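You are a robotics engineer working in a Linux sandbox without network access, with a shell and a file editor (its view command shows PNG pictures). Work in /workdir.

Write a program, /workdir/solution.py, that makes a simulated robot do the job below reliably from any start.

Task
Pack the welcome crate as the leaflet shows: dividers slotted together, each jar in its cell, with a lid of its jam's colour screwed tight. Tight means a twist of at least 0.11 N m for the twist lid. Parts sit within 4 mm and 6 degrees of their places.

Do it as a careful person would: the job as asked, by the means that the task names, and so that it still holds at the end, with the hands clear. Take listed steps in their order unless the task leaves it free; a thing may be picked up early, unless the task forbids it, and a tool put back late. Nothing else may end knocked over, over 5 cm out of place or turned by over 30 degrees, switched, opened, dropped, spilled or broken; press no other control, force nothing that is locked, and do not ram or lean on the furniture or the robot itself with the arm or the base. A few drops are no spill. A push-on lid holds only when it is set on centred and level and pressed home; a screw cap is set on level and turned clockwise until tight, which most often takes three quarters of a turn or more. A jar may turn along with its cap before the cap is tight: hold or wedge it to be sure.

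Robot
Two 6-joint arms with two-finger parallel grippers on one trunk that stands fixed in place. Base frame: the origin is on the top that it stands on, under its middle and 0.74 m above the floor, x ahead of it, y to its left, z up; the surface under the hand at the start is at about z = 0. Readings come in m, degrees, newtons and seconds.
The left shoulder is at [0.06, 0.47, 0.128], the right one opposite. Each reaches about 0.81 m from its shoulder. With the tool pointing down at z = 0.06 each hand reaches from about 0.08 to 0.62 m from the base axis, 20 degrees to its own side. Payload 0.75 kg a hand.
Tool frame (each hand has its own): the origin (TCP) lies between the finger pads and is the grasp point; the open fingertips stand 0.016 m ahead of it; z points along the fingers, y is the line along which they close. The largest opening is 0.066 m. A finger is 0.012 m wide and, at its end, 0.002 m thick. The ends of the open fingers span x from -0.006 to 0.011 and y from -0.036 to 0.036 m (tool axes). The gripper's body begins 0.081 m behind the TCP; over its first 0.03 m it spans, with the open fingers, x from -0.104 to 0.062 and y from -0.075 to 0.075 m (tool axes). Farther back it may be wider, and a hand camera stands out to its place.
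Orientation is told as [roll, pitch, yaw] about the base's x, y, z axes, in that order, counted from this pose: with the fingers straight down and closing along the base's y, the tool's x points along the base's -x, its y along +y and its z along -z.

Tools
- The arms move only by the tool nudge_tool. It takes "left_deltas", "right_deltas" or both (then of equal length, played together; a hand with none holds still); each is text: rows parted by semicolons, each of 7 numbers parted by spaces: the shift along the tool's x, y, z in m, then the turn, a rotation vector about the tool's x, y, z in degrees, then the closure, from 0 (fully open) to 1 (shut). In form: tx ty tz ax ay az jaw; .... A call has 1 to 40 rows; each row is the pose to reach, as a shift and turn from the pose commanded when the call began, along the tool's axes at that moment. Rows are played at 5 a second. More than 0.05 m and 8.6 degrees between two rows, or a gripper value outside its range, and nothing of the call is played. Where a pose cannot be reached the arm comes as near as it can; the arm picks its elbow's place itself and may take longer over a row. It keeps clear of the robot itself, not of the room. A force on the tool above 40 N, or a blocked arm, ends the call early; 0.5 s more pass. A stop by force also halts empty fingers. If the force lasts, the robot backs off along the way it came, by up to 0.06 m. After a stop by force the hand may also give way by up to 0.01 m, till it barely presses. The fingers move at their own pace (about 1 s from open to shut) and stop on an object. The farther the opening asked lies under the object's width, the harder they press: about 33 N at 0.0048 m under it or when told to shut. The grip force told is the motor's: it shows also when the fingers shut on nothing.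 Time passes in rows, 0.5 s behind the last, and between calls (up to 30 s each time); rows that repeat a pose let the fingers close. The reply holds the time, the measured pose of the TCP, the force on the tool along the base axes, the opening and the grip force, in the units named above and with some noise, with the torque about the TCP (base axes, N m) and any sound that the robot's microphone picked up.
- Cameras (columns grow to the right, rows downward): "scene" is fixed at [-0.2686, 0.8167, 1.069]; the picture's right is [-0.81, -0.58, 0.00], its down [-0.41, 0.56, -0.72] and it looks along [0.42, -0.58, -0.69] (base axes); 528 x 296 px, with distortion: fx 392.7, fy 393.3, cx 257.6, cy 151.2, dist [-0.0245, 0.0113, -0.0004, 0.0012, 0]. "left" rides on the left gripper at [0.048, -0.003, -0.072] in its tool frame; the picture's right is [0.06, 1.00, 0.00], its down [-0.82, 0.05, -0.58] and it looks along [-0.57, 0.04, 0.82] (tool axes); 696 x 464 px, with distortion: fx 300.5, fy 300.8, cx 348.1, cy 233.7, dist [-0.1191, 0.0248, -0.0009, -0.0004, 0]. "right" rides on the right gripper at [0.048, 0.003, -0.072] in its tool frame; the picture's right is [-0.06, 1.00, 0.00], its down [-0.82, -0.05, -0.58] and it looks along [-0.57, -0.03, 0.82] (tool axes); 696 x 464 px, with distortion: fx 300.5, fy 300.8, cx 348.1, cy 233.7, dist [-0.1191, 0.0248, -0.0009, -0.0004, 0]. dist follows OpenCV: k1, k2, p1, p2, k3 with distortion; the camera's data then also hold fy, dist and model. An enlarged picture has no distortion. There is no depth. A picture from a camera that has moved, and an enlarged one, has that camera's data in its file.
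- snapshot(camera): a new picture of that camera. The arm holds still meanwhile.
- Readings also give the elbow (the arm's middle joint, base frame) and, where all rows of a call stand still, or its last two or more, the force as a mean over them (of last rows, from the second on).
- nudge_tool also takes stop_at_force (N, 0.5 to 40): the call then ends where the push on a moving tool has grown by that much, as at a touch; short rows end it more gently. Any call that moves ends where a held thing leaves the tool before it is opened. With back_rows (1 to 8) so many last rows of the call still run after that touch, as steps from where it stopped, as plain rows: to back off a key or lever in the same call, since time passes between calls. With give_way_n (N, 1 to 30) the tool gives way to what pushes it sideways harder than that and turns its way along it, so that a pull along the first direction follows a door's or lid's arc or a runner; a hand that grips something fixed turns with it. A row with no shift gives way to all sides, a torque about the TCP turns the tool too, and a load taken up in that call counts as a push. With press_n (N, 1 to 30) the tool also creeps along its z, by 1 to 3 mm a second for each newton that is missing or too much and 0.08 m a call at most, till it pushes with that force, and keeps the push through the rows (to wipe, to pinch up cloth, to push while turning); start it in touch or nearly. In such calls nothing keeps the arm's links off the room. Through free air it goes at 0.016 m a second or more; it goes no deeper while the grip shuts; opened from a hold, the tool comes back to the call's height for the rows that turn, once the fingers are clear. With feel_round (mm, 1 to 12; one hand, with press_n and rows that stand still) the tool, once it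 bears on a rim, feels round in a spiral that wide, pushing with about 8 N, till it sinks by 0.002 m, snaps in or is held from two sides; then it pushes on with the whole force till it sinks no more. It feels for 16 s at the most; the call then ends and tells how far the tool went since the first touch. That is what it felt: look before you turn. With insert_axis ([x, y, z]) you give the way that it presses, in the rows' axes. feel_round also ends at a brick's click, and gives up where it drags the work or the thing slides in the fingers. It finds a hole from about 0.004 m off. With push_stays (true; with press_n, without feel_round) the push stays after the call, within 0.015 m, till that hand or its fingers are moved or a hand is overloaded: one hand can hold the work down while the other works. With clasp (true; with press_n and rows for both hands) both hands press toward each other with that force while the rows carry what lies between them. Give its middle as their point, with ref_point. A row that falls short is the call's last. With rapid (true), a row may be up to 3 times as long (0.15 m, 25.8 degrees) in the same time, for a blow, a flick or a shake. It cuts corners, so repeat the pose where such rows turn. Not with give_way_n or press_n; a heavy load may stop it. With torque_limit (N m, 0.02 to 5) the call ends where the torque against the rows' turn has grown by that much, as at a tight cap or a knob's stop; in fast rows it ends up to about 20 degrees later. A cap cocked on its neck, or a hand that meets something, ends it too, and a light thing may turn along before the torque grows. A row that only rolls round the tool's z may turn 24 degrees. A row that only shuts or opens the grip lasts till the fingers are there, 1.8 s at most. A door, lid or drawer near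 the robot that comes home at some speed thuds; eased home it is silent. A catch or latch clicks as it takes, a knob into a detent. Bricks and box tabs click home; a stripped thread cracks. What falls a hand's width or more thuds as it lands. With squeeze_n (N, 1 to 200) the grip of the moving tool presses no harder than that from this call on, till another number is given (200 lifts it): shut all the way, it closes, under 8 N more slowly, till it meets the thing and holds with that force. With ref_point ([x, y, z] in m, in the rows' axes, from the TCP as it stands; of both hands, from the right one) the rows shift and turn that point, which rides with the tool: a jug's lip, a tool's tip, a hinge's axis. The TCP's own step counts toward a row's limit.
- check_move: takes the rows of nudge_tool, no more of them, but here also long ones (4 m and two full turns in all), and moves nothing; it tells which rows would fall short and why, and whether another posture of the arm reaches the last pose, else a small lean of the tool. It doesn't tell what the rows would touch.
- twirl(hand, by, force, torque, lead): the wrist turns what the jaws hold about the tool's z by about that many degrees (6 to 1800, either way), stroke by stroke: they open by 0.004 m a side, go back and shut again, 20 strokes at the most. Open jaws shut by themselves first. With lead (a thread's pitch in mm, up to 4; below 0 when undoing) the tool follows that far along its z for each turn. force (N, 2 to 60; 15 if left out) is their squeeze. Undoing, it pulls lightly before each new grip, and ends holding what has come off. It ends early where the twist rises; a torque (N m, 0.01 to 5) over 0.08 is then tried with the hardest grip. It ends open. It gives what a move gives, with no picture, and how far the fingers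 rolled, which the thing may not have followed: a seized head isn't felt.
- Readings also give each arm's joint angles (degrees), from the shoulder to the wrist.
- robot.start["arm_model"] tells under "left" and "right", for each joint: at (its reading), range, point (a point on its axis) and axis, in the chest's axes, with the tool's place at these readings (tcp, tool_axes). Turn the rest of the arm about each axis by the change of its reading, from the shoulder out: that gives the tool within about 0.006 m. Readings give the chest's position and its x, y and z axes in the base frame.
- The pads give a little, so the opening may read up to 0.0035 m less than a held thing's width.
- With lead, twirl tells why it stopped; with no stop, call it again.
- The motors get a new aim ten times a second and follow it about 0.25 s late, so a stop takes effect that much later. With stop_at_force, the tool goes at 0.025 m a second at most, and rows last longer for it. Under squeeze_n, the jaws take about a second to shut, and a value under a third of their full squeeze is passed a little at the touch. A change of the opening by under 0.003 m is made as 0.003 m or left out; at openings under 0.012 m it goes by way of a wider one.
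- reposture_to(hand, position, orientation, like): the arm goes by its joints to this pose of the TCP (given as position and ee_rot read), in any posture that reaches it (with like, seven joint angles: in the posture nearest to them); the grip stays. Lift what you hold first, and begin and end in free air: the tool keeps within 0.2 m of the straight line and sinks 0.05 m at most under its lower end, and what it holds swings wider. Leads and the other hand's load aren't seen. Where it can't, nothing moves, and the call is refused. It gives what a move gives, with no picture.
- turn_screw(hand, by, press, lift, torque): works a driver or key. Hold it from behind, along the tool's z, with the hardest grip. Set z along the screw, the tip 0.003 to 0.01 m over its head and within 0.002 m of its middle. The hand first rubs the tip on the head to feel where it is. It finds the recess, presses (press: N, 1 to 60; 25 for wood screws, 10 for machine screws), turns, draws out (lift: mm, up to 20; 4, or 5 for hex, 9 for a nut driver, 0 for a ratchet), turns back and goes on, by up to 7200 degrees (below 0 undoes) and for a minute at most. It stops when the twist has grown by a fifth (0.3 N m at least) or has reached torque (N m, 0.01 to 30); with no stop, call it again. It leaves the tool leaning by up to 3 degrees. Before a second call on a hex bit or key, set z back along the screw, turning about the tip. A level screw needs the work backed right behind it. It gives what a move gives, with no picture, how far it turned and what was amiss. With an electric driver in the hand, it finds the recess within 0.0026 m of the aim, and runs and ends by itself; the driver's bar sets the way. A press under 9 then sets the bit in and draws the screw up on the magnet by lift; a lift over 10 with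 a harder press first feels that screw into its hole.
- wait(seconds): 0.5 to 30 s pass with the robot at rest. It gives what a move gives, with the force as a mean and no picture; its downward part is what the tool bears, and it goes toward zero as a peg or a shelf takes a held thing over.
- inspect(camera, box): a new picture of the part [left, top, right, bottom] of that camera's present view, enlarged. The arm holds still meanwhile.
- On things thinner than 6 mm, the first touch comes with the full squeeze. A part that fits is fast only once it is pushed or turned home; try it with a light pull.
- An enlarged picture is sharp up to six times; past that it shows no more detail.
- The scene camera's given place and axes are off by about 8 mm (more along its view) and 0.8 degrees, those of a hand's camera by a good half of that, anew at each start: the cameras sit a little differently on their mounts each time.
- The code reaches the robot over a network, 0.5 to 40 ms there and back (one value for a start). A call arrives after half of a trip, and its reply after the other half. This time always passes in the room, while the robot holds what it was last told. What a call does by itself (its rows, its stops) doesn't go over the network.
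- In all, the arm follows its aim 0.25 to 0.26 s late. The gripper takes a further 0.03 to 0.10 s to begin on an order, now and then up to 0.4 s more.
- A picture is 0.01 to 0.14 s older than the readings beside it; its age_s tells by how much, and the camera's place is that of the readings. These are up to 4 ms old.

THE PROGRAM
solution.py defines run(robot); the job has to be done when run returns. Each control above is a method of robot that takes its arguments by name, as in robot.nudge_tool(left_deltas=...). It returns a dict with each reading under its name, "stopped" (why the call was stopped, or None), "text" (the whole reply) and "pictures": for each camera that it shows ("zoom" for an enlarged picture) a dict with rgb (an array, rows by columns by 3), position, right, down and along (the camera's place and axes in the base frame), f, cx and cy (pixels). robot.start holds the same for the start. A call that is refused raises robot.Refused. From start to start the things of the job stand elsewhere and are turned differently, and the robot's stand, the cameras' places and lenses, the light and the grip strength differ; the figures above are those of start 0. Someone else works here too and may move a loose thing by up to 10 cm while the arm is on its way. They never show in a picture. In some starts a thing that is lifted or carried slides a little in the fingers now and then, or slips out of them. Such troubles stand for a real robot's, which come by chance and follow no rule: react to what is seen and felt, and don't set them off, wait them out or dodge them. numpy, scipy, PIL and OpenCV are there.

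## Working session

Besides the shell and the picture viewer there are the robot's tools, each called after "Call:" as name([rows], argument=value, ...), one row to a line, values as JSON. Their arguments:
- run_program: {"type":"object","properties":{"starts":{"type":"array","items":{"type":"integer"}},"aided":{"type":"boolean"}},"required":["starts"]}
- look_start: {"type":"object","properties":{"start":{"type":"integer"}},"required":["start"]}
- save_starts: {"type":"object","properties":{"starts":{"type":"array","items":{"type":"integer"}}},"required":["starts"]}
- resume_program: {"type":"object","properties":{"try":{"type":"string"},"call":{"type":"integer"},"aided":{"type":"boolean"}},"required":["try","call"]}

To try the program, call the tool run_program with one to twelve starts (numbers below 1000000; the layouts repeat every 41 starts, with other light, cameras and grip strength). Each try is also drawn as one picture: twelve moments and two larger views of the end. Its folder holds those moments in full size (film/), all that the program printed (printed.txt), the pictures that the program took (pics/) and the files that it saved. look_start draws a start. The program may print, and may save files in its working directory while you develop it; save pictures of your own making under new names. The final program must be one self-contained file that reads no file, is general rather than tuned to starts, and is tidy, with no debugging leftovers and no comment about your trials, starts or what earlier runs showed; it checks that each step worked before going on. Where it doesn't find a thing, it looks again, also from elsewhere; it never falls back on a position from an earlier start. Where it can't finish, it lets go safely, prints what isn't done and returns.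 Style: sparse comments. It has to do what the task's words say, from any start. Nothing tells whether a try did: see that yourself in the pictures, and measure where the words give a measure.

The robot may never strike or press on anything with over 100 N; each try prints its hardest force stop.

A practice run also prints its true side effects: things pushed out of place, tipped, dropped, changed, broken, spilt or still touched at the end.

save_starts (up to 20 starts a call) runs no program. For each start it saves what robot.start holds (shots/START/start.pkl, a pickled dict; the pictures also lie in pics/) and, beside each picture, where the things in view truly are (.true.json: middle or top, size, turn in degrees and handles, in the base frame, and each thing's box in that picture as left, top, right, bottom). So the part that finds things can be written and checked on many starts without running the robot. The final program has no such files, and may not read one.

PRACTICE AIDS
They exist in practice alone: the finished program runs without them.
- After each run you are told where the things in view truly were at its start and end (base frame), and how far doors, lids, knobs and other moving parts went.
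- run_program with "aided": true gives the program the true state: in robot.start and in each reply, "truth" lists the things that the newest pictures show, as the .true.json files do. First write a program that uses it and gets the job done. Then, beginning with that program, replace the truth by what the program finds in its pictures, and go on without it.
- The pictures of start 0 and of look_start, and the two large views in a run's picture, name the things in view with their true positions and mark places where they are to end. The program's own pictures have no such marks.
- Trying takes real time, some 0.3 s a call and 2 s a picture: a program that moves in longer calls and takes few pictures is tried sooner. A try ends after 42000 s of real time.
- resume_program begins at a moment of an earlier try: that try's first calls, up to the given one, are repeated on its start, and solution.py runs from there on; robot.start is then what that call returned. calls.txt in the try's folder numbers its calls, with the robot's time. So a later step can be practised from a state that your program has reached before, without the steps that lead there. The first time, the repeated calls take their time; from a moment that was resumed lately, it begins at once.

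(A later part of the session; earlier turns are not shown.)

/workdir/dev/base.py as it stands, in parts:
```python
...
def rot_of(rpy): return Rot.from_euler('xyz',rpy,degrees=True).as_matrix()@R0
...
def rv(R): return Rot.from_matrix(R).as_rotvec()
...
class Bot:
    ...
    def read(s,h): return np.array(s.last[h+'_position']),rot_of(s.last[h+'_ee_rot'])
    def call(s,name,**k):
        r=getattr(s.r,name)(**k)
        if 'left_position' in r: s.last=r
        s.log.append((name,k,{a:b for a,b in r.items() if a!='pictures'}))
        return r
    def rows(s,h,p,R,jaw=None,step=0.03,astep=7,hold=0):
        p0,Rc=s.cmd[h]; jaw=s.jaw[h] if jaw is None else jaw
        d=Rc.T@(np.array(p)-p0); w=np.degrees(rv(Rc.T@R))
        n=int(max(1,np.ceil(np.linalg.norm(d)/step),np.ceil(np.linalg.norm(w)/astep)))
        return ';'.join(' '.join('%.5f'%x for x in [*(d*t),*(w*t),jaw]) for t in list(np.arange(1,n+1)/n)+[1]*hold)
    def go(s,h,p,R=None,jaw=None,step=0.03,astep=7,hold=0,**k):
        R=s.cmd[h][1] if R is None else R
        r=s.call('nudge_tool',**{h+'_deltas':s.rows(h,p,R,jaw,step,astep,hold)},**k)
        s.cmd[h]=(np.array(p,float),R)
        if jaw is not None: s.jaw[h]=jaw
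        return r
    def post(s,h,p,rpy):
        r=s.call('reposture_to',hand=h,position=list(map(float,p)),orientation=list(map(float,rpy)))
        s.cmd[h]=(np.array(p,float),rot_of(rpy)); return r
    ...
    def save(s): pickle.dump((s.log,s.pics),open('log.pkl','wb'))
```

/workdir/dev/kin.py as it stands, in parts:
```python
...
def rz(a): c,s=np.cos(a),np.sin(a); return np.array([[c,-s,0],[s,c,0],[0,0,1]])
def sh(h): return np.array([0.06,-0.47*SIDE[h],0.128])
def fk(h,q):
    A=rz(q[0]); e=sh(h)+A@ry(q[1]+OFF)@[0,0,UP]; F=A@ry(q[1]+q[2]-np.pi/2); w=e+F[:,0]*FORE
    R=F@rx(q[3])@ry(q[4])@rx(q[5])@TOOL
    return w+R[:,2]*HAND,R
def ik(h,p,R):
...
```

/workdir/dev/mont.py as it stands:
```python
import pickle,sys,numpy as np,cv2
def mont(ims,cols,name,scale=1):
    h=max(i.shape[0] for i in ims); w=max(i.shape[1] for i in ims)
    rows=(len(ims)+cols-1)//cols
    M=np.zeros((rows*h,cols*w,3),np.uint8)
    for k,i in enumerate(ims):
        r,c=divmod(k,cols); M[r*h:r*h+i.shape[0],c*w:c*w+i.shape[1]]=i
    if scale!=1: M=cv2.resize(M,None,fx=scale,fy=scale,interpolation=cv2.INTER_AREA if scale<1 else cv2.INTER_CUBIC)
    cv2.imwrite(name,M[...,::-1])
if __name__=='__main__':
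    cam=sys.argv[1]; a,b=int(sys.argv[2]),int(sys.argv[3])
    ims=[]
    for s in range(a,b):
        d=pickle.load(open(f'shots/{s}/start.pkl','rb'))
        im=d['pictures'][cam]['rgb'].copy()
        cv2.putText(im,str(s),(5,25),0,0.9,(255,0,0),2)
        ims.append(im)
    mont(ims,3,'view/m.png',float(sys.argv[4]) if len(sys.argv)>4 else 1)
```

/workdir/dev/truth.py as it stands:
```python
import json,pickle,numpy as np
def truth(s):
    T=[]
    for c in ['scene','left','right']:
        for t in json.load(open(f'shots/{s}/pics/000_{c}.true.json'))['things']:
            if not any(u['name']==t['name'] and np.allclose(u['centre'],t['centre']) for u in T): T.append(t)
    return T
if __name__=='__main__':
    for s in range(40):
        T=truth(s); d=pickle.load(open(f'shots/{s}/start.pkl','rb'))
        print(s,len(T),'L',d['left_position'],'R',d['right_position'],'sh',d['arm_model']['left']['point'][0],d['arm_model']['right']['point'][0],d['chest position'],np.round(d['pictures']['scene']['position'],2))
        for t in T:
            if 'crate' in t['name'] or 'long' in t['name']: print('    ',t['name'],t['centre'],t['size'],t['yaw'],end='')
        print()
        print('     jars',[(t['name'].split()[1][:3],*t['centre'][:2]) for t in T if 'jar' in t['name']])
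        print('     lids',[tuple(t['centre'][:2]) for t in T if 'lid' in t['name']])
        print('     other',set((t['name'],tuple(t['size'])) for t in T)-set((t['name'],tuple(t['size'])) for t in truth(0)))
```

Call:
run_program(starts=[1,5])

```text
start 1: the program ran to its end; ended at 238 s after 134 calls; force stops 0; side effects: none; picture: runs/008_start1/film.png
truly, at the start (base frame, m): welcome crate middle [0.34, -0.01, 0.023], turned 104.0 degrees; long divider middle [0.478, -0.26, 0.027], turned -92.0 degrees; short divider middle [0.438, -0.259, 0.027], turned -92.0 degrees; short divider middle [0.398, -0.257, 0.027], turned -92.0 degrees; small damson jam jar middle [0.322, 0.244, 0.033], turned 90.0 degrees; small damson jam jar middle [0.175, 0.215, 0.033], turned 68.0 degrees; small gooseberry jam jar middle [0.345, 0.367, 0.033], turned -126.0 degrees; small gooseberry jam jar middle [0.196, 0.376, 0.033], turned 137.0 degrees; small marmalade jar middle [0.461, 0.263, 0.033], turned -121.0 degrees; small marmalade jar middle [0.529, 0.378, 0.033], turned 107.0 degrees; twist lid middle [0.198, -0.062, 0.006], turned 134.0 degrees; twist lid middle [0.045, -0.339, 0.006], turned -80.0 degrees; twist lid middle [0.351, -0.381, 0.006], turned -103.0 degrees; twist lid middle [0.129, 0.027, 0.006], turned -65.0 degrees; twist lid middle [0.248, -0.227, 0.006], turned -108.0 degrees; twist lid middle [0.044, -0.222, 0.006], turned -80.0 degrees
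truly, at the end (base frame, m): welcome crate middle [0.34, -0.01, 0.023], turned 104.0 degrees; long divider middle [0.478, -0.26, 0.027], turned -92.0 degrees; short divider middle [0.438, -0.259, 0.027], turned -92.0 degrees; short divider middle [0.398, -0.257, 0.027], turned -92.0 degrees; small damson jam jar middle [0.322, 0.244, 0.033], turned 90.0 degrees; small damson jam jar middle [0.175, 0.215, 0.033], turned 68.0 degrees; small gooseberry jam jar middle [0.345, 0.367, 0.033], turned -126.0 degrees; small gooseberry jam jar middle [0.196, 0.376, 0.033], turned 137.0 degrees; small marmalade jar middle [0.461, 0.263, 0.033], turned -121.0 degrees; small marmalade jar middle [0.529, 0.378, 0.033], turned 107.0 degrees; twist lid middle [0.198, -0.062, 0.006], turned 134.0 degrees; twist lid middle [0.045, -0.339, 0.006], turned -80.0 degrees; twist lid middle [0.351, -0.381, 0.006], turned -103.0 degrees; twist lid middle [0.129, 0.027, 0.006], turned -65.0 degrees; twist lid middle [0.248, -0.227, 0.006], turned -108.0 degrees; twist lid middle [0.044, -0.222, 0.006], turned -80.0 degrees
3 -0.2  -0.23  0.17] [ 0.01  0.04 -0.02  0.    0.08  0.01]
l 0.4 8 -1 [ 0.25  2.15  0.86 -0.09  0.29  0.27] [-0.01  0.02 -0.02 -0.    0.01 -0.01]
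l 0.47 1 1 [-0.07 -0.02  0.3  -0.2  -0.58 -0.16] [ 0.    0.04  0.04 -0.    0.03  0.1 ]
l 0.47 1 -1 [0.1  2.44 1.03 0.31 0.33 0.08] [-0.07 -0.18  0.12 -0.21 -0.44 -0.06]
l 0.47 8 1 [-0.1   0.34 -0.07 -0.2  -0.17 -0.19] [-0.01  0.02  0.04 -0.    0.04 -0.01]
l 0.47 8 -1 [ 0.2   2.43  0.81 -0.08  0.26  0.4 ] [ 0.   -0.01 -0.08 -0.   -0.01  0.  ]
l 0.53 1 1 [-0.19  0.39  0.07 -0.3  -0.36 -0.42] [ 0.06  0.02  0.29 -0.   -0.01  0.06]
l 0.53 1 -1 [0.11 2.95 0.7  0.22 0.25 0.34] [-0.12  0.04 -0.31 -0.01 -0.03 -0.12]
l 0.53 8 1 [-0.22 -0.03  0.74 -0.1  -0.71 -0.03] [ 0.04 -0.01  0.06  0.   -0.05  0.04]
l 0.53 8 -1 [0.15 2.89 0.75 0.02 0.26 0.26] [ 0.    0.05 -0.15  0.    0.1   0.  ]
r 0.2 1 1 [-0.22 -0.21 -0.13 -0.2  -0.36 -0.18] [0.05 0.18 0.07 0.1  0.15 0.03]
r 0.2 1 -1 [ 0.47  1.1   0.88 -0.08  0.23  0.68] [-0.07 -0.11 -0.   -0.   -0.08 -0.07]
r 0.2 8 1 [ 0.02 -0.16 -0.14 -0.31 -0.1   0.28] [ 0.03  0.09 -0.01  0.2   0.01 -0.01]
r 0.2 8 -1 [0.17 1.09 0.63 0.11 0.29 0.15] [-0.01 -0.04 -0.01 -0.   -0.05 -0.01]
r 0.3 1 1 [ 0.   -0.03 -0.16 -0.31 -0.31  0.18] [ 0.1   0.22 -0.02  0.    0.29  0.  ]
r 0.3 1 -1 [0.19 1.61 0.68 0.22 0.41 0.33] [-0.18 -0.03 -0.11 -0.01 -0.06 -0.17]
r 0.3 8 1 [ 0.01  0.05 -0.23 -0.31 -0.02  0.18] [-0.01 -0.07  0.21  0.   -0.04 -0.01]
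r 0.3 8 -1 [-0.07  1.56  0.93  0.42  0.11  0.12] [0. 0. 0. 0. 0. 0.]
r 0.4 1 1 [-0.12  0.2  -0.22 -0.1  -0.19 -0.2 ] [-0.   -0.06  0.3   0.1  -0.03 -0.02]
r 0.4 1 -1 [0.03 2.27 0.75 0.31 0.28 0.08] [ 0.   -0.17 -0.06 -0.31 -0.27  0.06]
r 0.4 8 1 [-0.09 -0.01  0.13 -0.2  -0.42 -0.15] [ 0.05 -0.03  0.08 -0.   -0.05  0.05]
r 0.4 8 -1 [0.2  2.36 0.58 0.01 0.36 0.1 ] [-0.09 -0.18  0.09 -0.   -0.2   0.01]
r 0.47 1 1 [-0.17  0.25 -0.07 -0.2  -0.18 -0.15] [ 0.02  0.13  0.04 -0.    0.03  0.02]
r 0.47 1 -1 [ 0.09  2.16  1.36  0.31 -0.12  0.07] [-0.01 -0.04  0.01 -0.   -0.06 -0.01]
r 0.47 8 1 [-0.14  0.36 -0.09 -0.3  -0.17 -0.22] [ 0.    0.05 -0.04 -0.    0.09  0.  ]
r 0.47 8 -1 [0.04 2.6  0.5  0.31 0.3  0.12] [-0.01 -0.04  0.02 -0.   -0.08 -0.01]
r 0.53 1 1 [-0.24  0.2   0.07 -0.1  -0.17 -0.25] [ 0.11 -0.02  0.2  -0.    0.03  0.11]
r 0.53 1 -1 [ 0.16  2.96  0.51 -0.08  0.24  0.35] [-0.01 -0.18 -0.16 -0.1  -0.26 -0.02]
r 0.53 8 1 [-0.1   0.    0.61 -0.3  -0.51  0.07] [0.03 0.05 0.01 0.   0.04 0.03]
r 0.53 8 -1 [0.1  2.77 0.87 0.2  0.16 0.02] [-0.01  0.03 -0.34 -0.    0.01 -0.01]

start 5: the program ran to its end; ended at 235 s after 134 calls; force stops 0; side effects: none; picture: runs/008_start5/film.png
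truly, at the start (base frame, m): welcome crate middle [0.383, 0.032, 0.023], turned 169.0 degrees; long divider middle [0.49, -0.339, 0.027], turned -97.0 degrees; short divider middle [0.45, -0.334, 0.027], turned -97.0 degrees; short divider middle [0.411, -0.329, 0.027], turned -97.0 degrees; small damson jam jar middle [0.442, 0.168, 0.033], turned 149.0 degrees; small damson jam jar middle [0.287, 0.418, 0.033], turned 43.0 degrees; small gooseberry jam jar middle [0.214, 0.075, 0.033], turned 65.0 degrees; small gooseberry jam jar middle [0.229, 0.175, 0.033], turned 40.0 degrees; small marmalade jar middle [0.323, 0.291, 0.033], turned 60.0 degrees; small marmalade jar middle [0.058, 0.244, 0.033], turned -30.0 degrees; twist lid middle [0.237, -0.437, 0.006], turned -140.0 degrees; twist lid middle [0.263, -0.107, 0.006], turned -47.0 degrees; twist lid middle [0.112, -0.064, 0.006], turned -36.0 degrees; twist lid middle [0.461, -0.19, 0.006], turned -81.0 degrees; twist lid middle [0.28, -0.206, 0.006], turned 74.0 degrees; twist lid middle [0.317, -0.316, 0.006], turned -23.0 degrees
truly, at the end (base frame, m): welcome crate middle [0.383, 0.032, 0.023], turned 169.0 degrees; long divider middle [0.49, -0.339, 0.027], turned -97.0 degrees; short divider middle [0.45, -0.334, 0.027], turned -97.0 degrees; short divider middle [0.411, -0.329, 0.027], turned -97.0 degrees; small damson jam jar middle [0.442, 0.168, 0.033], turned 149.0 degrees; small damson jam jar middle [0.287, 0.418, 0.033], turned 43.0 degrees; small gooseberry jam jar middle [0.214, 0.075, 0.033], turned 65.0 degrees; small gooseberry jam jar middle [0.229, 0.175, 0.033], turned 40.0 degrees; small marmalade jar middle [0.323, 0.291, 0.033], turned 60.0 degrees; small marmalade jar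 middle [0.058, 0.244, 0.033], turned -30.0 degrees; twist lid middle [0.237, -0.437, 0.006], turned -140.0 degrees; twist lid middle [0.263, -0.107, 0.006], turned -47.0 degrees; twist lid middle [0.112, -0.064, 0.006], turned -36.0 degrees; twist lid middle [0.461, -0.19, 0.006], turned -81.0 degrees; twist lid middle [0.28, -0.206, 0.006], turned 74.0 degrees; twist lid middle [0.317, -0.316, 0.006], turned -23.0 degrees
.22 -0.   -0.09  0.01]
l 0.4 8 -1 [0.19 1.99 0.89 0.32 0.02 0.23] [-0.05 -0.02  0.01 -0.   -0.09 -0.05]
l 0.47 1 1 [ 0.08  0.27 -0.21 -0.4  -0.26  0.21] [ 0.01  0.08  0.07  0.4   0.05 -0.02]
l 0.47 1 -1 [0.39 2.64 0.78 0.13 0.19 0.48] [-0.01 -0.   -0.12 -0.1   0.02 -0.01]
l 0.47 8 1 [-0.2   0.22 -0.01  0.   -0.3  -0.2 ] [ 0.01 -0.02  0.05 -0.   -0.03  0.01]
l 0.47 8 -1 [ 0.12  2.51  1.1   0.31 -0.01  0.2 ] [-0.   -0.08 -0.06 -0.   -0.16 -0.  ]
l 0.53 1 1 [-0.13  0.07  0.09 -0.3  -0.16 -0.06] [ 0.01 -0.    0.08 -0.    0.02  0.01]
l 0.53 1 -1 [0.11 2.68 0.97 0.32 0.24 0.34] [-0.03 -0.01 -0.08 -0.   -0.01 -0.03]
l 0.53 8 1 [-0.3   0.37  0.6  -0.   -0.46 -0.1 ] [ 0.01 -0.08  0.3  -0.   -0.12  0.01]
l 0.53 8 -1 [ 0.12  2.85  0.85  0.4  -0.1  -0.04] [ 0.    0.05 -0.12  0.    0.08  0.  ]
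r 0.2 1 1 [ 0.36 -0.32 -0.09 -0.21 -0.29  0.2 ] [ 0.08 -0.    0.1  -0.    0.    0.08]
r 0.2 1 -1 [0.29 1.56 0.87 0.03 0.06 0.59] [ 0.05 -0.07 -0.04 -0.1  -0.09  0.07]
r 0.2 8 1 [-0.01  0.21 -0.28 -0.1  -0.33 -0.19] [ 0.06 -0.    0.04 -0.   -0.04  0.06]
r 0.2 8 -1 [ 0.23  1.27  1.19  0.01 -0.35  0.32] [-0.03 -0.01 -0.03 -0.    0.04 -0.03]
r 0.3 1 1 [ 0.41  0.22 -0.62 -0.21 -0.2   0.36] [ 0.07  0.09  0.    0.    0.11 -0.03]
r 0.3 1 -1 [-0.08  1.61  1.09  0.09  0.21 -0.2 ] [-0.08  0.04 -0.15 -0.    0.01 -0.08]
r 0.3 8 1 [ 0.   -0.09 -0.14 -0.31 -0.17 -0.22] [ 0.   -0.01  0.03 -0.   -0.02  0.  ]
r 0.3 8 -1 [ 0.27  1.9   0.85 -0.08  0.24  0.49] [-0.02 -0.06  0.04 -0.   -0.08 -0.02]
r 0.4 1 1 [-0.14 -0.22  0.12 -0.1  -0.4  -0.12] [ 0.06 -0.    0.12 -0.   -0.02  0.16]
r 0.4 1 -1 [0.28 2.11 1.05 0.12 0.14 0.26] [-0.03  0.   -0.08 -0.   -0.02 -0.03]
r 0.4 8 1 [-0.13  0.41 -0.3  -0.2  -0.31 -0.29] [ 0.06  0.03  0.03 -0.    0.03  0.06]
r 0.4 8 -1 [0.18 2.36 0.61 0.11 0.43 0.06] [-0.01  0.02 -0.06 -0.    0.05 -0.01]
r 0.47 1 1 [-0.28  0.27 -0.38 -0.2  -0.29 -0.26] [ 0.06  0.09 -0.03 -0.    0.14  0.06]
r 0.47 1 -1 [0.22 3.08 0.4  0.11 0.42 0.11] [-0.09 -0.05 -0.23 -0.01 -0.03 -0.09]
r 0.47 8 1 [-0.07  0.2  -0.27 -0.3  -0.13 -0.25] [-0.    0.03  0.22 -0.   -0.05 -0.  ]
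r 0.47 8 -1 [-0.    2.34  1.26  0.11 -0.2   0.19] [ 0.   -0.03  0.01 -0.   -0.08  0.  ]
r 0.53 1 1 [-0.23 -0.38  1.44 -0.2  -0.86 -0.45] [ 0.01 -0.05  0.26 -0.   -0.01  0.01]
r 0.53 1 -1 [ 0.06  2.43  2.36  0.13 -0.79  0.37] [-0.04  0.01 -0.28 -0.    0.07 -0.04]
r 0.53 8 1 [-0.04  0.18 -0.   -0.2  -0.18  0.04] [ 0.05  0.02  0.19  0.   -0.11  0.05]
r 0.53 8 -1 [0.2  3.18 0.55 0.01 0.17 0.1 ] [ 0.01  0.03 -0.07 -0.01  0.04 -0.09]
```

```bash
cd /workdir
cat > dev/e5.py <<'E'
def run(robot):
    b=Bot(robot); out=[]; rng=np.random.default_rng(1)
    def send(h,qs):
        p0,Rc=b.cmd[h]; rows=[]
        for q in qs:
            p,R=fk(h,q); rows.append(' '.join('%.5f'%x for x in [*(Rc.T@(p-p0)),*np.degrees(rv(Rc.T@R)),0]))
        b.call('nudge_tool',**{h+'_deltas':';'.join(rows)}); b.cmd[h]=(p,R)
    def band(h,q):
        r=np.hypot(*(fk(h,q)[0]-sh(h))[:2])
        return np.radians([-.15,.15,-.15,-.25,-.25,-.2]),np.radians([.17,.3+4.8*r,.8,.25,.25,.25])
    def rec(tag,h,tgt=None): out.append((tag,h,b.read(h),b.cmd[h],b.last[h+'_force']+b.last[h+'_ft_torque'],b.last['clock'],tgt))
    try:
        h='right'; b.post('left',[0.36,0.47,0.22],[0,0,0]); b.post(h,[0.3,-0.08,0.16],[0,0,40])
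        for i in range(25): b.go(h,b.cmd[h][0]); rec('zero',h)
        for i in range(25): b.call('wait',seconds=0.5); rec('wait',h)
        for mode in range(3):
          for k in range(8):
            pt=np.array([0.3,-0.08,0.15])+rng.uniform(-.02,.02,3); Rt=rot_of([0,0,40+rng.uniform(-5,5)]); qt=ik(h,pt,Rt); bias=np.zeros(6)
            for it in range(7):
                q=ik(h,*b.read(h)); lo,hi=band(h,qt); d=qt-q; tol=np.radians([.04,.06,.05,.1,.1,.1])
                if mode==0: e=np.where(d>tol,lo,np.where(d<-tol,hi,(lo+hi)/2))
                elif mode==1: e=(lo+hi)/2-(hi-lo)/2*np.tanh(d/tol/2)
                else: e=(lo+hi)/2-(hi-lo)/2*np.tanh(d/tol/2); bias+=0.3*d*(it>0)
                qc=qt-e+bias; q0=ik(h,*b.cmd[h]); n=3 if it==0 else 1
                send(h,[q0+(qc-q0)*t for t in np.arange(1,n+1)/n]); rec('m%d'%mode,h,pt)
    finally: b.save(); pickle.dump(out,open('out.pkl','wb'))
E
cat dev/base.py dev/kin.py dev/e5.py > solution.py
```

```text
(no output)
```

Call:
run_program(starts=[1])

```text
start 1: the program ran to its end; ended at 180 s after 220 calls; force stops 0; side effects: none; picture: runs/009_start1/film.png
truly, at the start (base frame, m): welcome crate middle [0.34, -0.01, 0.023], turned 104.0 degrees; long divider middle [0.478, -0.26, 0.027], turned -92.0 degrees; short divider middle [0.438, -0.259, 0.027], turned -92.0 degrees; short divider middle [0.398, -0.257, 0.027], turned -92.0 degrees; small damson jam jar middle [0.322, 0.244, 0.033], turned 90.0 degrees; small damson jam jar middle [0.175, 0.215, 0.033], turned 68.0 degrees; small gooseberry jam jar middle [0.345, 0.367, 0.033], turned -126.0 degrees; small gooseberry jam jar middle [0.196, 0.376, 0.033], turned 137.0 degrees; small marmalade jar middle [0.461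, 0.263, 0.033], turned -121.0 degrees; small marmalade jar middle [0.529, 0.378, 0.033], turned 107.0 degrees; twist lid middle [0.198, -0.062, 0.006], turned 134.0 degrees; twist lid middle [0.045, -0.339, 0.006], turned -80.0 degrees; twist lid middle [0.351, -0.381, 0.006], turned -103.0 degrees; twist lid middle [0.129, 0.027, 0.006], turned -65.0 degrees; twist lid middle [0.248, -0.227, 0.006], turned -108.0 degrees; twist lid middle [0.044, -0.222, 0.006], turned -80.0 degrees
truly, at the end (base frame, m): welcome crate middle [0.34, -0.01, 0.023], turned 104.0 degrees; long divider middle [0.478, -0.26, 0.027], turned -92.0 degrees; short divider middle [0.438, -0.259, 0.027], turned -92.0 degrees; short divider middle [0.398, -0.257, 0.027], turned -92.0 degrees; small damson jam jar middle [0.322, 0.244, 0.033], turned 90.0 degrees; small damson jam jar middle [0.175, 0.215, 0.033], turned 68.0 degrees; small gooseberry jam jar middle [0.345, 0.367, 0.033], turned -126.0 degrees; small gooseberry jam jar middle [0.196, 0.376, 0.033], turned 137.0 degrees; small marmalade jar middle [0.461, 0.263, 0.033], turned -121.0 degrees; small marmalade jar middle [0.529, 0.378, 0.033], turned 107.0 degrees; twist lid middle [0.198, -0.062, 0.006], turned 134.0 degrees; twist lid middle [0.045, -0.339, 0.006], turned -80.0 degrees; twist lid middle [0.351, -0.381, 0.006], turned -103.0 degrees; twist lid middle [0.129, 0.027, 0.006], turned -65.0 degrees; twist lid middle [0.248, -0.227, 0.006], turned -108.0 degrees; twist lid middle [0.044, -0.222, 0.006], turned -80.0 degrees
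```

```bash
cd /workdir; cat > dev/a6.py <<'E'
import sys;sys.path.insert(0,'dev')
from kin import *; from base import *
np.set_printoptions(precision=1,suppress=True,linewidth=170)
o=pickle.load(open('runs/009_start1/out.pkl','rb')); A=rz(np.arctan2(.39,.24))
for tag in('zero','wait'):
    E=np.array([(x[2][0]-x[3][0])@A*1000 for x in o if x[0]==tag]); print(tag); print(E.T)
for m in range(3):
    E=np.array([(x[2][0]-x[6])@A*1000 for x in o if x[0]=='m%d'%m]).reshape(8,7,3)
    print(m,'rms by iter',np.sqrt((E**2).mean(0)).T.tolist() and np.round(np.sqrt((E**2).mean(0)).T,1).tolist()); print(E[2].T,'\n',E[5].T)
E
python3 dev/a6.py
```

```text
zero
[[-0.9 -0.9 -0.9 -0.9 -0.9 -0.9 -0.9 -0.9 -0.9 -0.9 -0.9 -0.9 -0.9 -0.9 -0.9 -0.9 -0.9 -0.9 -0.9 -0.9 -0.9 -0.9 -0.9 -0.9 -0.9]
 [-1.4 -1.4 -1.4 -1.4 -1.4 -1.4 -1.4 -1.4 -1.4 -1.4 -1.4 -1.4 -1.4 -1.4 -1.4 -1.4 -1.4 -1.4 -1.4 -1.4 -1.4 -1.4 -1.4 -1.4 -1.4]
 [-2.1 -2.1 -2.1 -2.1 -2.1 -2.1 -2.1 -2.1 -2.1 -2.1 -2.1 -2.1 -2.1 -2.1 -2.1 -2.1 -2.1 -2.1 -2.1 -2.1 -2.1 -2.1 -2.1 -2.1 -2.1]]
wait
[[-0.9 -0.9 -0.9 -0.9 -0.9 -0.9 -0.9 -0.9 -0.9 -0.9 -0.9 -0.9 -0.9 -0.9 -0.9 -0.9 -0.9 -0.9 -0.9 -0.9 -0.9 -0.9 -0.9 -0.9 -0.9]
 [-1.4 -1.4 -1.4 -1.4 -1.4 -1.4 -1.4 -1.4 -1.4 -1.4 -1.4 -1.4 -1.4 -1.4 -1.4 -1.4 -1.4 -1.4 -1.4 -1.4 -1.4 -1.4 -1.4 -1.4 -1.4]
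 [-2.1 -2.1 -2.1 -2.1 -2.2 -2.2 -2.2 -2.2 -2.2 -2.2 -2.2 -2.2 -2.2 -2.2 -2.2 -2.2 -2.2 -2.2 -2.2 -2.2 -2.2 -2.2 -2.2 -2.2 -2.2]]
0 rms by iter [[0.6, 0.5, 0.4, 0.4, 0.8, 0.5, 0.5], [0.7, 0.7, 0.6, 0.4, 0.5, 0.5, 0.4], [0.4, 0.7, 0.4, 0.6, 1.3, 0.9, 0.9]]
[[-0.5 -0.3 -0.5 -0.7  1.  -1.   1.2]
 [-1.4 -0.4 -1.4  0.6 -0.6  0.7  0.4]
 [ 0.1 -0.1 -0.3 -0.5  0.7 -1.2  1.7]] 
 [[-0.7  0.  -0.3  0.4 -0.2 -0.5 -0.1]
 [-1.2 -1.   0.3  0.1 -0.1 -0.2 -0.1]
 [-0.4 -0.1 -0.   0.7  0.6 -0.6  0.5]]
1 rms by iter [[0.7, 0.7, 0.4, 0.4, 0.2, 0.3, 0.3], [0.5, 0.7, 0.7, 0.6, 0.5, 0.5, 0.4], [0.8, 0.6, 1.1, 0.6, 0.8, 0.4, 0.5]]
[[-1.  -0.  -0.5 -0.4  0.2 -0.  -0.2]
 [-0.2 -0.3 -0.8 -0.9 -0.4 -0.3 -0.3]
 [-0.1  0.1 -2.1 -1.2  0.6  0.1 -0.4]] 
 [[-0.7  0.  -0.1 -0.2  0.3 -0.1 -0.1]
 [ 0.5 -1.3 -1.4 -1.2 -0.6 -0.6 -0.6]
 [-0.9 -1.3 -1.3 -0.4 -0.3 -0.3 -0.3]]
2 rms by iter [[0.6, 0.4, 0.3, 0.5, 0.5, 0.4, 0.2], [0.6, 0.4, 0.5, 0.2, 0.5, 0.2, 0.3], [0.7, 1.0, 0.8, 1.3, 1.3, 0.7, 0.5]]
[[-1.2 -0.5 -0.2  0.9 -0.4  0.2  0.2]
 [-1.2 -0.5 -0.3  0.2  1.  -0.2  0.7]
 [-0.2 -0.4 -0.3  1.9 -0.1  1.4 -0.1]] 
 [[ 0.   0.4  0.3 -0.5 -0.6  0.3  0.3]
 [ 0.3  0.3  0.3  0.4  0.3  0.   0.1]
 [-0.5 -0.5 -0.6 -0.6 -0.6 -0.3 -0.2]]
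```

```bash
cd /workdir
cat > dev/a7.py <<'E'
import sys;sys.path.insert(0,'dev')
from kin import *; from base import *
np.set_printoptions(precision=2,suppress=True,linewidth=170)
def jac(h,q):
    p,R=fk(h,q); return np.array([np.r_[(fk(h,q+d)[0]-p),rv(fk(h,q+d)[1]@R.T)]/1e-6 for d in np.eye(6)*1e-6]).T
for run in('008_start1','008_start5'):
    o=pickle.load(open(f'runs/{run}/out.pkl','rb'))
    for r in(0.2,0.3,0.4,0.47,0.53):
        T={d:np.mean([jac(x[0],x[4]+x[5]).T@x[7] for x in o if x[1]==r and x[3]==d],0) for d in(1,-1)}
        E={d:np.mean([x[5] for x in o if x[1]==r and x[3]==d],0) for d in(1,-1)}
        print(r,'tau+',T[1],'tau-',T[-1],'kp',(T[-1]-T[1])/(E[-1]-E[1]))
E
python3 dev/a7.py
mkdir -p src; cat > src/00_head.py <<'E'
"""Pack the welcome crate: dividers, jars by colour, then lids screwed tight.

The hand cameras calibrate the arms on the things they see, and every grasp and
insertion is aimed from a fresh picture and checked afterwards.
"""
from itertools import product

import cv2
import numpy as np
from scipy.spatial.transform import Rotation

MM = 1e-3
DEG = np.pi / 180
EX, EY, EZ = np.eye(3)


# ---------------------------------------------------------------- geometry

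def turn(vector):
    return cv2.Rodrigues(np.asarray(vector, float))[0]


def turn_vector(R):
    return Rotation.from_matrix(R).as_rotvec()


def rx(a):
    c, s = np.cos(a), np.sin(a)
    return np.array([[1, 0, 0], [0, c, -s], [0, s, c]])


def ry(a):
    c, s = np.cos(a), np.sin(a)
    return np.array([[c, 0, s], [0, 1, 0], [-s, 0, c]])


def rz(a):
    c, s = np.cos(a), np.sin(a)
    return np.array([[c, -s, 0], [s, c, 0], [0, 0, 1]])


def pose(p=(0, 0, 0), R=np.eye(3)):
    T = np.eye(4)
    T[:3, :3], T[:3, 3] = R, p
    return T


def flat(x, y, yaw=0.0, z=0.0):
    return pose((x, y, z), rz(yaw))


def inverse(T):
    return pose(-T[:3, :3].T @ T[:3, 3], T[:3, :3].T)


def apply(T, points):
    return np.asarray(points) @ T[:3, :3].T + T[:3, 3]


def shifted(T, step):
    return pose(T[:3, 3] + step, T[:3, :3])


def raised(T, height):
    return shifted(T, EZ * height)


def nudged(T, twist):
    """T shifted by twist[:3] and turned about its own origin by twist[3:]."""
    return pose(T[:3, 3] + twist[:3], turn(twist[3:]) @ T[:3, :3])


def difference(A, B):
    """The twist that takes B to A."""
    return np.r_[A[:3, 3] - B[:3, 3], turn_vector(A[:3, :3] @ B[:3, :3].T)]


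def wrap(angle, period=2 * np.pi):
    return (angle + period / 2) % period - period / 2


def yaw_of(T):
    return np.arctan2(T[1, 0] - T[0, 1], T[0, 0] + T[1, 1])


def tilt_of(T):
    return np.arccos(np.clip(T[2, 2], -1, 1))


def norm(v):
    return np.linalg.norm(v, axis=-1)


def unit(v):
    return v / (norm(v)[..., None] + 1e-12)


def apart(A, B):
    return norm(A[:2, 3] - B[:2, 3])


def corners(low, high):
    return np.array(list(product(*zip(low, high))), float)
E
cat > src/10_arm.py <<'E'


# ---------------------------------------------------------------- arms

UPPER_ARM, UPPER_BEND = np.hypot(0.05955, 0.3), np.arctan2(0.05955, 0.3)
FOREARM, HAND = 0.3, 0.1998
TOOL = np.array([[0, 0, 1.], [0, 1, 0], [-1, 0, 0]])
DOWN = np.diag([-1., 1, -1])
JOINT_LOW = np.array([-170, -98, 24, -120, 12, -168]) * DEG
JOINT_HIGH = np.array([170, 66, 172, 120, 121, 168]) * DEG
STIFFNESS = np.array([43, 150, 130, 10, 37, 10.])
STILL = np.array([.04, .06, .05, .1, .1, .1]) * DEG
OPEN = 0.066
TIP = 0.016

# Calibration of an arm: joint offsets, sag of shoulder and elbow, shift of the base,
# and the camera's shift and turn on the hand.
OFFSET, SAG, BASE, MOUNT = slice(0, 6), slice(6, 8), slice(8, 11), slice(11, 17)
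CALIBRATION_SPREAD = np.r_[np.array([1, 1, 1, 3, 3, 3, 1, 1]) * DEG, [2 * MM] * 3,
                           [5 * MM] * 3, [0.4 * DEG] * 3]


class Trouble(Exception):
    """A step did not work out."""


def hand_down(yaw, lean=0.0):
    """Tool axes with the fingers down, leaning by a turn about their closing line."""
    return rz(yaw) @ ry(-lean) @ DOWN


def yaw_and_swing(R):
    yaw = yaw_of(R @ DOWN)
    return yaw, turn_vector(rz(-yaw) @ R @ DOWN)


class Arm:
    """One arm. Poses are true ones; joint angles are as the motors read them."""

    def __init__(self, link, name):
        self.link, self.name = link, name
        self.side = 1 if name == "right" else -1
        self.shoulder = np.add(link.start["arm_model"][name]["point"][1],
                               link.start["chest position"])
        self.calibration = np.zeros(len(CALIBRATION_SPREAD))
        self.mount = inverse(self.reading()) @ camera_pose(link.start["pictures"][name])
        self.aim = None
        self.jaw = 0.0
        self.load = 0.0

    def chain(self, q):
        heading = rz(q[0])
        elbow = self.shoulder + heading @ ry(q[1] + UPPER_BEND)[:, 2] * UPPER_ARM
        forearm = heading @ ry(q[1] + q[2] - np.pi / 2)
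        wrist = elbow + forearm[:, 0] * FOREARM
        R = forearm @ rx(q[3]) @ ry(q[4]) @ rx(q[5]) @ TOOL
        return elbow, wrist, pose(wrist + R[:, 2] * HAND, R)

    def forward(self, q):
        return self.chain(q)[2]

    def backward(self, T):
        w = T[:3, 3] - T[:3, 2] * HAND - self.shoulder
        heading, r = np.arctan2(w[1], w[0]), np.hypot(w[0], w[1])
        d = np.hypot(r, w[2])
        c = np.clip((UPPER_ARM ** 2 + d * d - FOREARM ** 2) / (2 * UPPER_ARM * d), -1, 1)
        upper = np.pi / 2 - np.arctan2(w[2], r) - np.arccos(c)
        pitch = np.arctan2(UPPER_ARM * np.cos(upper) - w[2], r - UPPER_ARM * np.sin(upper))
        M = (rz(heading) @ ry(pitch)).T @ T[:3, :3] @ TOOL.T
        return np.array([heading, upper - UPPER_BEND, pitch + np.pi / 2 - upper + UPPER_BEND,
                         np.arctan2(M[1, 0], -M[2, 0]), np.arccos(np.clip(M[0, 0], -1, 1)),
                         np.arctan2(M[0, 1], M[0, 2])])

    def jacobian(self, q):
        T = self.forward(q)
        return np.array([difference(self.forward(q + d), T) / 1e-6 for d in np.eye(6) * 1e-6]).T

    def joint_error(self, q, calibration):
        fore = np.sin(q[1] + q[2])
        upper = np.sin(q[1] + UPPER_BEND)
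        error = calibration[OFFSET].copy()
        error[1:3] += calibration[SAG] * [0.55 * upper + 0.45 * fore - 0.7, fore - 0.9]
        return error

    def hand_at(self, q, calibration=None):
        c = self.calibration if calibration is None else calibration
        return shifted(self.forward(q + self.joint_error(q, c)), c[BASE])

    def camera_on_hand(self, calibration=None):
        return nudged(self.mount, (self.calibration if calibration is None else calibration)[MOUNT])

    def camera_at(self, q, calibration=None):
        return self.hand_at(q, calibration) @ self.camera_on_hand(calibration)

    def joints_for(self, T):
        q = self.backward(shifted(T, -self.calibration[BASE]))
        return q - self.joint_error(q, self.calibration)

    def margin(self, T):
        """The least angle that any joint has left at T; negative when out of reach."""
        q = self.joints_for(T)
        return min((q - JOINT_LOW).min(), (JOINT_HIGH - q).min())

    def heading(self, point):
        return np.arctan2(point[1] - self.shoulder[1], point[0] - self.shoulder[0])

    def value(self, key):
        return self.link.last[f"{self.name}_{key}"]

    def reading(self):
        R = Rotation.from_euler("xyz", self.value("ee_rot"), degrees=True).as_matrix()
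        return pose(self.value("position"), R @ DOWN)

    @property
    def q(self):
        return self.backward(self.reading())

    @property
    def hand(self):
        return self.hand_at(self.q)

    @property
    def width(self):
        return self.value("grip_width")

    def yield_under(self, q, force):
        """How far the joints' aims must lead for the hand to push with this force."""
        return self.jacobian(q)[:3].T @ force / STIFFNESS

    def aim_for(self, q, step, force=None):
        """The aim that brings the joints to q against friction, after the given step."""
        reach = norm((self.forward(q)[:3, 3] - self.shoulder)[:2])
        rising = np.array([-.15, .15, -.15, -.25, -.25, -.2]) * DEG
        falling = np.array([.17, .3 + 4.8 * reach, .8, .25, .25, .25]) * DEG
        aim = q - (rising + falling) / 2 + (falling - rising) / 2 * np.tanh(step / STILL / 2)
        force = EZ * self.load + (0 if force is None else force)
        return aim + self.yield_under(q, force) if force.any() else aim

    def resync(self, T=None):
        """Go by the joints to a pose in free air, which makes the commanded pose known."""
        q = self.q if T is None else self.joints_for(T)
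        aim = self.forward(self.aim_for(q, q - self.q))
        like = np.insert(self.backward(aim) / DEG * [self.side, 1, 1, self.side, 1, self.side], 2, 0)
        angles = Rotation.from_matrix(aim[:3, :3] @ DOWN).as_euler("xyz", degrees=True)
        self.link.call("reposture_to", hand=self.name, position=aim[:3, 3].tolist(),
                       orientation=angles.tolist(), like=like.tolist())
        self.aim = aim

    def play(self, aims, **options):
        """Send the joints through these aims, a row for each. False if that was cut short."""
        poses, before = [], self.backward(self.aim)
        for aim in aims:
            step = difference(self.forward(aim), self.forward(before))
            count = int(max(norm(step[:3]) / 0.044, norm(step[3:]) / (7.8 * DEG))) + 1
            poses += [self.forward(before + (aim - before) * k / count) for k in range(1, count + 1)]
            before = aim
        for first in range(0, len(poses), 40):
            steps = [inverse(self.aim) @ T for T in poses[first:first + 40]]
            rows = [[*S[:3, 3], *turn_vector(S[:3, :3]) / DEG, self.jaw] for S in steps]
            text = ";".join(" ".join(f"{x:.6f}" for x in row) for row in rows)
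            reply = self.link.call("nudge_tool", **{f"{self.name}_deltas": text}, **options)
            self.aim = self.aim @ steps[-1]
            if reply["stopped"]:
                self.aim = self.forward(self.aim_for(self.q, np.zeros(6)))
                return False
        return True

    def follow(self, poses, force=None, **options):
        aims, before = [], self.q
        for T in poses:
            q = self.joints_for(T)
            aims.append(self.aim_for(q, q - before, force))
            before = q
        return self.play(aims, **options)

    def line(self, goal, step=0.02):
        start = self.hand
        twist = difference(goal, start)
        count = int(max(norm(twist[:3]) / step, norm(twist[3:]) / (6 * DEG))) + 1
        return [nudged(start, twist * k / count) for k in range(1, count + 1)]

    def arc(self, start, goal):
        """Poses from start to goal, swinging round the shoulder."""
        def polar(T):
            heading = self.heading(T[:3, 3])
            yaw, swing = yaw_and_swing(T[:3, :3])
            roll = self.joints_for(T)[5]
            return np.r_[heading, norm((T[:3, 3] - self.shoulder)[:2]), T[2, 3],
                         wrap(yaw - heading + roll) - roll, swing]
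        a, b = polar(start), polar(goal)
        d = np.abs(b - a)
        count = int(max(np.hypot(d[0] * max(a[1], b[1]), norm(d[1:3])) / 0.03,
                        (abs(b[0] + b[3] - a[0] - a[3]) + norm(d[4:])) / (7 * DEG),
                        d[3] / (10 * DEG))) + 1
        poses = []
        for t in np.arange(1, count + 3) / (count + 2):
            v = a + (b - a) * (0.6 * t + 0.2 * (1 - np.cos(np.pi * t)))
            place = self.shoulder * [1, 1, 0] + rz(v[0]) @ [v[1], 0, v[2]]
            poses.append(pose(place, rz(v[0] + v[3]) @ turn(v[4:]) @ DOWN))
        return poses

    def settle(self, goal, across=0.6 * MM, upright=1.0 * MM, tries=7):
        """Correct until the hand is at goal. True if it got there."""
        for _ in range(tries):
            error = difference(goal, self.hand)
            if norm(error[:2]) < across and abs(error[2]) < upright and norm(error[3:]) < 0.5 * DEG:
                return True
            if not self.follow([goal]):
                break
        return False

    def grip(self, opening, **options):
        self.jaw = float(np.clip(1 - opening / OPEN, 0, 1))
        self.play([self.backward(self.aim)], **options)
        for _ in range(4):
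            before = self.width
            self.link.call("wait", seconds=0.5)
            if abs(self.width - before) < 0.3 * MM:
                break


class Link:
    """The robot, with its latest readings kept."""

    def __init__(self, robot):
        self.robot, self.start, self.last = robot, robot.start, robot.start

    def call(self, name, **arguments):
        try:
            reply = getattr(self.robot, name)(**arguments)
        except self.robot.Refused as refusal:
            raise Trouble(f"{name} was refused: {refusal}") from None
        if "left_position" in reply:
            self.last = reply
        return reply


def camera_pose(picture):
    axes = np.array([picture["right"], picture["down"], picture["along"]], float).T
    u, _, v = np.linalg.svd(axes)
    return pose(picture["position"], u @ v)
E
```

```text
0.2 tau+ [-0.21 -1.08 -1.6  -0.33 -0.46 -0.03] tau- [0.21 1.62 2.   0.32 0.17 0.03] kp [ 49.32 114.44 226.66 195.02  70.45   8.27]
0.3 tau+ [-0.22 -1.47 -1.65 -0.25 -0.46 -0.05] tau- [0.03 2.28 1.89 0.15 0.11 0.05] kp [ 84.08 129.62 197.26  62.22  73.45  24.55]
0.4 tau+ [-0.38 -1.97 -1.95 -0.28 -0.63 -0.04] tau- [0.22 2.86 1.81 0.23 0.03 0.03] kp [119.1  123.13 339.87 122.92  51.78  15.21]
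0.47 tau+ [-0.19 -1.86 -1.49 -0.18 -0.48 -0.03] tau- [0.14 3.21 2.01 0.16 0.1  0.06] kp [ 83.97 133.41 221.48  44.94  70.89  15.83]
0.53 tau+ [-0.26 -2.37 -1.86 -0.18 -0.65 -0.05] tau- [ 0.16  2.93  1.09  0.13 -0.5   0.02] kp [ 73.73 110.47 508.64  62.56  13.61  10.01]
0.2 tau+ [-0.19 -1.25 -2.16 -0.32 -0.57 -0.04] tau- [0.22 1.67 2.17 0.36 0.18 0.04] kp [ 51.49 117.95 229.87 202.18 131.43   7.41]
0.3 tau+ [-0.14 -1.82 -2.22 -0.22 -0.6  -0.06] tau- [0.32 2.36 2.09 0.33 0.12 0.05] kp [146.35 132.65 215.42 145.83 118.    21.94]
0.4 tau+ [-0.37 -2.21 -2.33 -0.3  -0.75 -0.03] tau- [ 0.23  3.    2.02  0.24 -0.01  0.04] kp [ 72.26 151.93 262.77 114.32  69.92   9.97]
0.47 tau+ [-0.24 -2.55 -2.48 -0.23 -0.85 -0.03] tau- [ 0.29  3.31  1.89  0.24 -0.01  0.04] kp [101.62 139.57 227.28  68.51 140.06  11.99]
0.53 tau+ [-0.31 -3.07 -2.88 -0.22 -1.23 -0.04] tau- [0.29 4.17 2.59 0.2  0.31 0.01] kp [115.66 151.97 480.92  62.7  297.33   9.15]
```

```bash
cd /workdir; sed -i 's/^STIFFNESS = .*/STIFFNESS = np.array([80, 130, 225, 65, 72, 12.])/' src/10_arm.py
cat > src/20_view.py <<'E'


# ---------------------------------------------------------------- pictures

# Cross sections of a finger: z, x from, x to, and y from, y to beyond the half opening.
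FINGER = np.array([[16, -1.5, 8.5, 0, 2], [0, -10, 11, 1.3, 9.5], [-20, -20, 15, 3, 21],
                   [-38, -27, 23, 4, 28], [-50, -30, 30, 5, 32], [-62, -29, 28, 5, 32],
                   [-80, -25, 24, 5, 32]]) * MM


def finger_sections(opening):
    return np.array([[[(x, side * (opening / 2 + y), z) for x in (x0, x1) for y in (y0, y1)]
                      for z, x0, x1, y0, y1 in FINGER] for side in (1, -1)])


class View:
    """A picture with its camera. A hand camera's pose follows its arm's calibration."""

    def __init__(self, picture, arm=None):
        self.rgb = np.ascontiguousarray(picture["rgb"])
        self.size = np.array(self.rgb.shape[1::-1])
        self.focal = np.array([picture["f"], picture.get("fy", picture["f"])], float)
        self.centre = np.array([picture["cx"], picture["cy"]], float)
        self.dist = np.array(picture.get("dist", [0] * 5), float)
        self.arm, self.camera = arm, camera_pose(picture)
        self.smooth = cv2.GaussianBlur(self.rgb.astype(np.float32), (0, 0), 0.7)
        self.open = np.ones(self.rgb.shape[:2], np.uint8)
        self.maps = {}
        if arm:
            self.q, self.opening = arm.q, arm.width
            self.refresh()

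    def refresh(self):
        self.camera = self.arm.camera_at(self.q)
        self.hand = self.arm.hand_at(self.q)
        hidden = np.zeros_like(self.open)
        for finger in finger_sections(self.opening):
            for k in range(len(finger) - 1):
                self.fill(hidden, apply(self.hand, finger[k:k + 2].reshape(-1, 3)))
        self.open = 1 - cv2.dilate(hidden, np.ones((7, 7), np.uint8))

    @property
    def eye(self):
        return self.camera[:3, 3]

    def pixels(self, points):
        c = (np.asarray(points) - self.eye) @ self.camera[:3, :3]
        n = c[..., :2] / np.maximum(c[..., 2:], 1e-3)
        x, y = n[..., 0], n[..., 1]
        r2 = np.minimum(x * x + y * y, 4)
        k1, k2, p1, p2, k3 = self.dist
        skew = np.stack([2 * p1 * x * y + p2 * (r2 + 2 * x * x),
                         p1 * (r2 + 2 * y * y) + 2 * p2 * x * y], -1)
        return (n * (1 + r2 * (k1 + r2 * (k2 + r2 * k3)))[..., None] + skew) * self.focal + self.centre

    def rays(self, pixels):
        n = ((np.asarray(pixels, float) - self.centre) / self.focal).reshape(-1, 1, 2)
        n = cv2.undistortPointsIter(n, np.eye(3), self.dist, None, None, (3, 30, 1e-9))[:, 0]
        return np.c_[n, np.ones(len(n))] @ self.camera[:3, :3].T

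    def on_plane(self, pixels, z):
        d = self.rays(pixels)
        return self.eye + d * ((z - self.eye[2]) / np.minimum(d[:, 2], -1e-3))[:, None]

    def at(self, image, pixels):
        """The image at these pixels, zero outside."""
        q = np.clip(pixels, -1e4, 1e4).astype(np.float32)
        grid = q.reshape(-1, q.shape[-2], 2)
        values = cv2.remap(image, grid, None, cv2.INTER_LINEAR)
        return values.reshape(q.shape[:-1] + image.shape[2:])

    def shows(self, points, mask=None):
        return self.at(self.open if mask is None else mask, self.pixels(points)) > 0

    def fill(self, image, points, value=1):
        hull = cv2.convexHull(np.clip(self.pixels(points) * 16, -1e6, 1e6).astype(np.int32))
        return cv2.fillConvexPoly(image, hull, value, shift=4)
E
cat > dev/build.py <<'E'
import sys,glob
def text(): return ''.join(open(f).read() for f in sorted(glob.glob('/workdir/src/*.py')))
if __name__=='__main__':
    open('/workdir/solution.py','w').write(text()+''.join('\n\n'+open('/workdir/dev/'+f).read() for f in sys.argv[1:]))
E
cat > dev/lib.py <<'E'
import sys,glob,pickle,json
sys.path.insert(0,'/workdir/dev')
for _f in sorted(glob.glob('/workdir/src/*.py')): exec(compile(open(_f).read(),_f,'exec'))
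from mont import mont
np.set_printoptions(precision=2,suppress=True,linewidth=170)
class FakeLink:
    def __init__(s,start): s.start=s.last=start
def start(s): return pickle.load(open(f'/workdir/shots/{s}/start.pkl','rb'))
E
cat > dev/a8.py <<'E'
from lib import *
from truth import truth
st=start(1); arm=Arm(FakeLink(st),'right'); v=View(st['pictures']['right'],arm)
P=np.array([t['centre'] for s in range(40) for t in truth(s) if 'leaf' not in t['name']]); P[:,1]=-np.abs(P[:,1]); 
G=np.array([(x,y,0.02) for x in np.arange(-.06,.73,.02) for y in np.arange(-.68,.13,.02)])
d=norm(G[:,None,:2]-P[None,:,:2]).min(1); keep=((d<0.06)|((G[:,1]>-0.05)&(G[:,0]>.15)&(G[:,0]<.5)))&(norm(G[:,:2]-[.06,-.47])>.12)&(norm(G[:,:2])>.08); G=G[keep]
W=np.where((np.abs(G[:,1])<.22)&(G[:,0]>.13)&(G[:,0]<.47),1.5,1)
C=[]
for az in range(-30,100,15):
  for r in(.22,.3,.38):
    for rel in(-150,-120,-90,-60,-30,0,30,60,90,120,150):
      for lean in(0,15):
        T=pose(arm.shoulder*[1,1,0]+rz(az*DEG)@[r,0,.3],hand_down((az+rel)*DEG,lean*DEG))
        if arm.margin(T)<3*DEG or T[0,3]>.42 or T[1,3]>-.14: continue
        v.camera=T@arm.mount
        ok=np.ones(len(G),bool)
        for o in([.03,0,0],[-.03,0,0],[0,.03,0],[0,-.03,0]): ok&=v.shows(G+o)
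        ok&=norm((G-v.eye)[:,:2])<.42
        C.append(((az,r,rel,lean),ok))
M=np.array([c[1] for c in C]); val=np.array([0,1,1.5,1.6,1.65,1.65,1.65,1.65,1.65,1.65])
for n in(5,6):
    sel=[]
    for it in range(n*5):
        if len(sel)==n: sel.pop(0)
        cnt=M[sel].sum(0); sel.append(int((val[cnt+M]*W).sum(1).argmax()))
    cnt=M[sel].sum(0); print(sorted(C[i][0] for i in sel),[(cnt>=k).mean().round(2) for k in(1,2,3)]); print(G[cnt==0][::3,:2].tolist() and np.round(G[cnt==0][::4,:2],2).tolist())
E
python3 dev/a8.py
```

```text
[(30, 0.38, -120, 0), (45, 0.3, -60, 0), (45, 0.3, 0, 0), (45, 0.3, 150, 0), (60, 0.38, 30, 0)] [np.float64(0.96), np.float64(0.72), np.float64(0.24)]
[[0.08, -0.62], [0.1, -0.6], [0.14, -0.64], [0.22, -0.68], [0.48, 0.12], [0.62, -0.48], [0.66, -0.22], [0.66, -0.06], [0.68, -0.12], [0.68, -0.04], [0.7, -0.12], [0.72, -0.14], [0.72, -0.06]]
[(30, 0.22, -120, 0), (30, 0.3, -90, 15), (45, 0.3, 0, 0), (45, 0.3, 150, 0), (45, 0.38, 30, 0), (45, 0.38, 60, 0)] [np.float64(0.99), np.float64(0.87), np.float64(0.31)]
[[-0.04, -0.16], [0.6, -0.52], [0.7, -0.36], [0.72, -0.14]]
```

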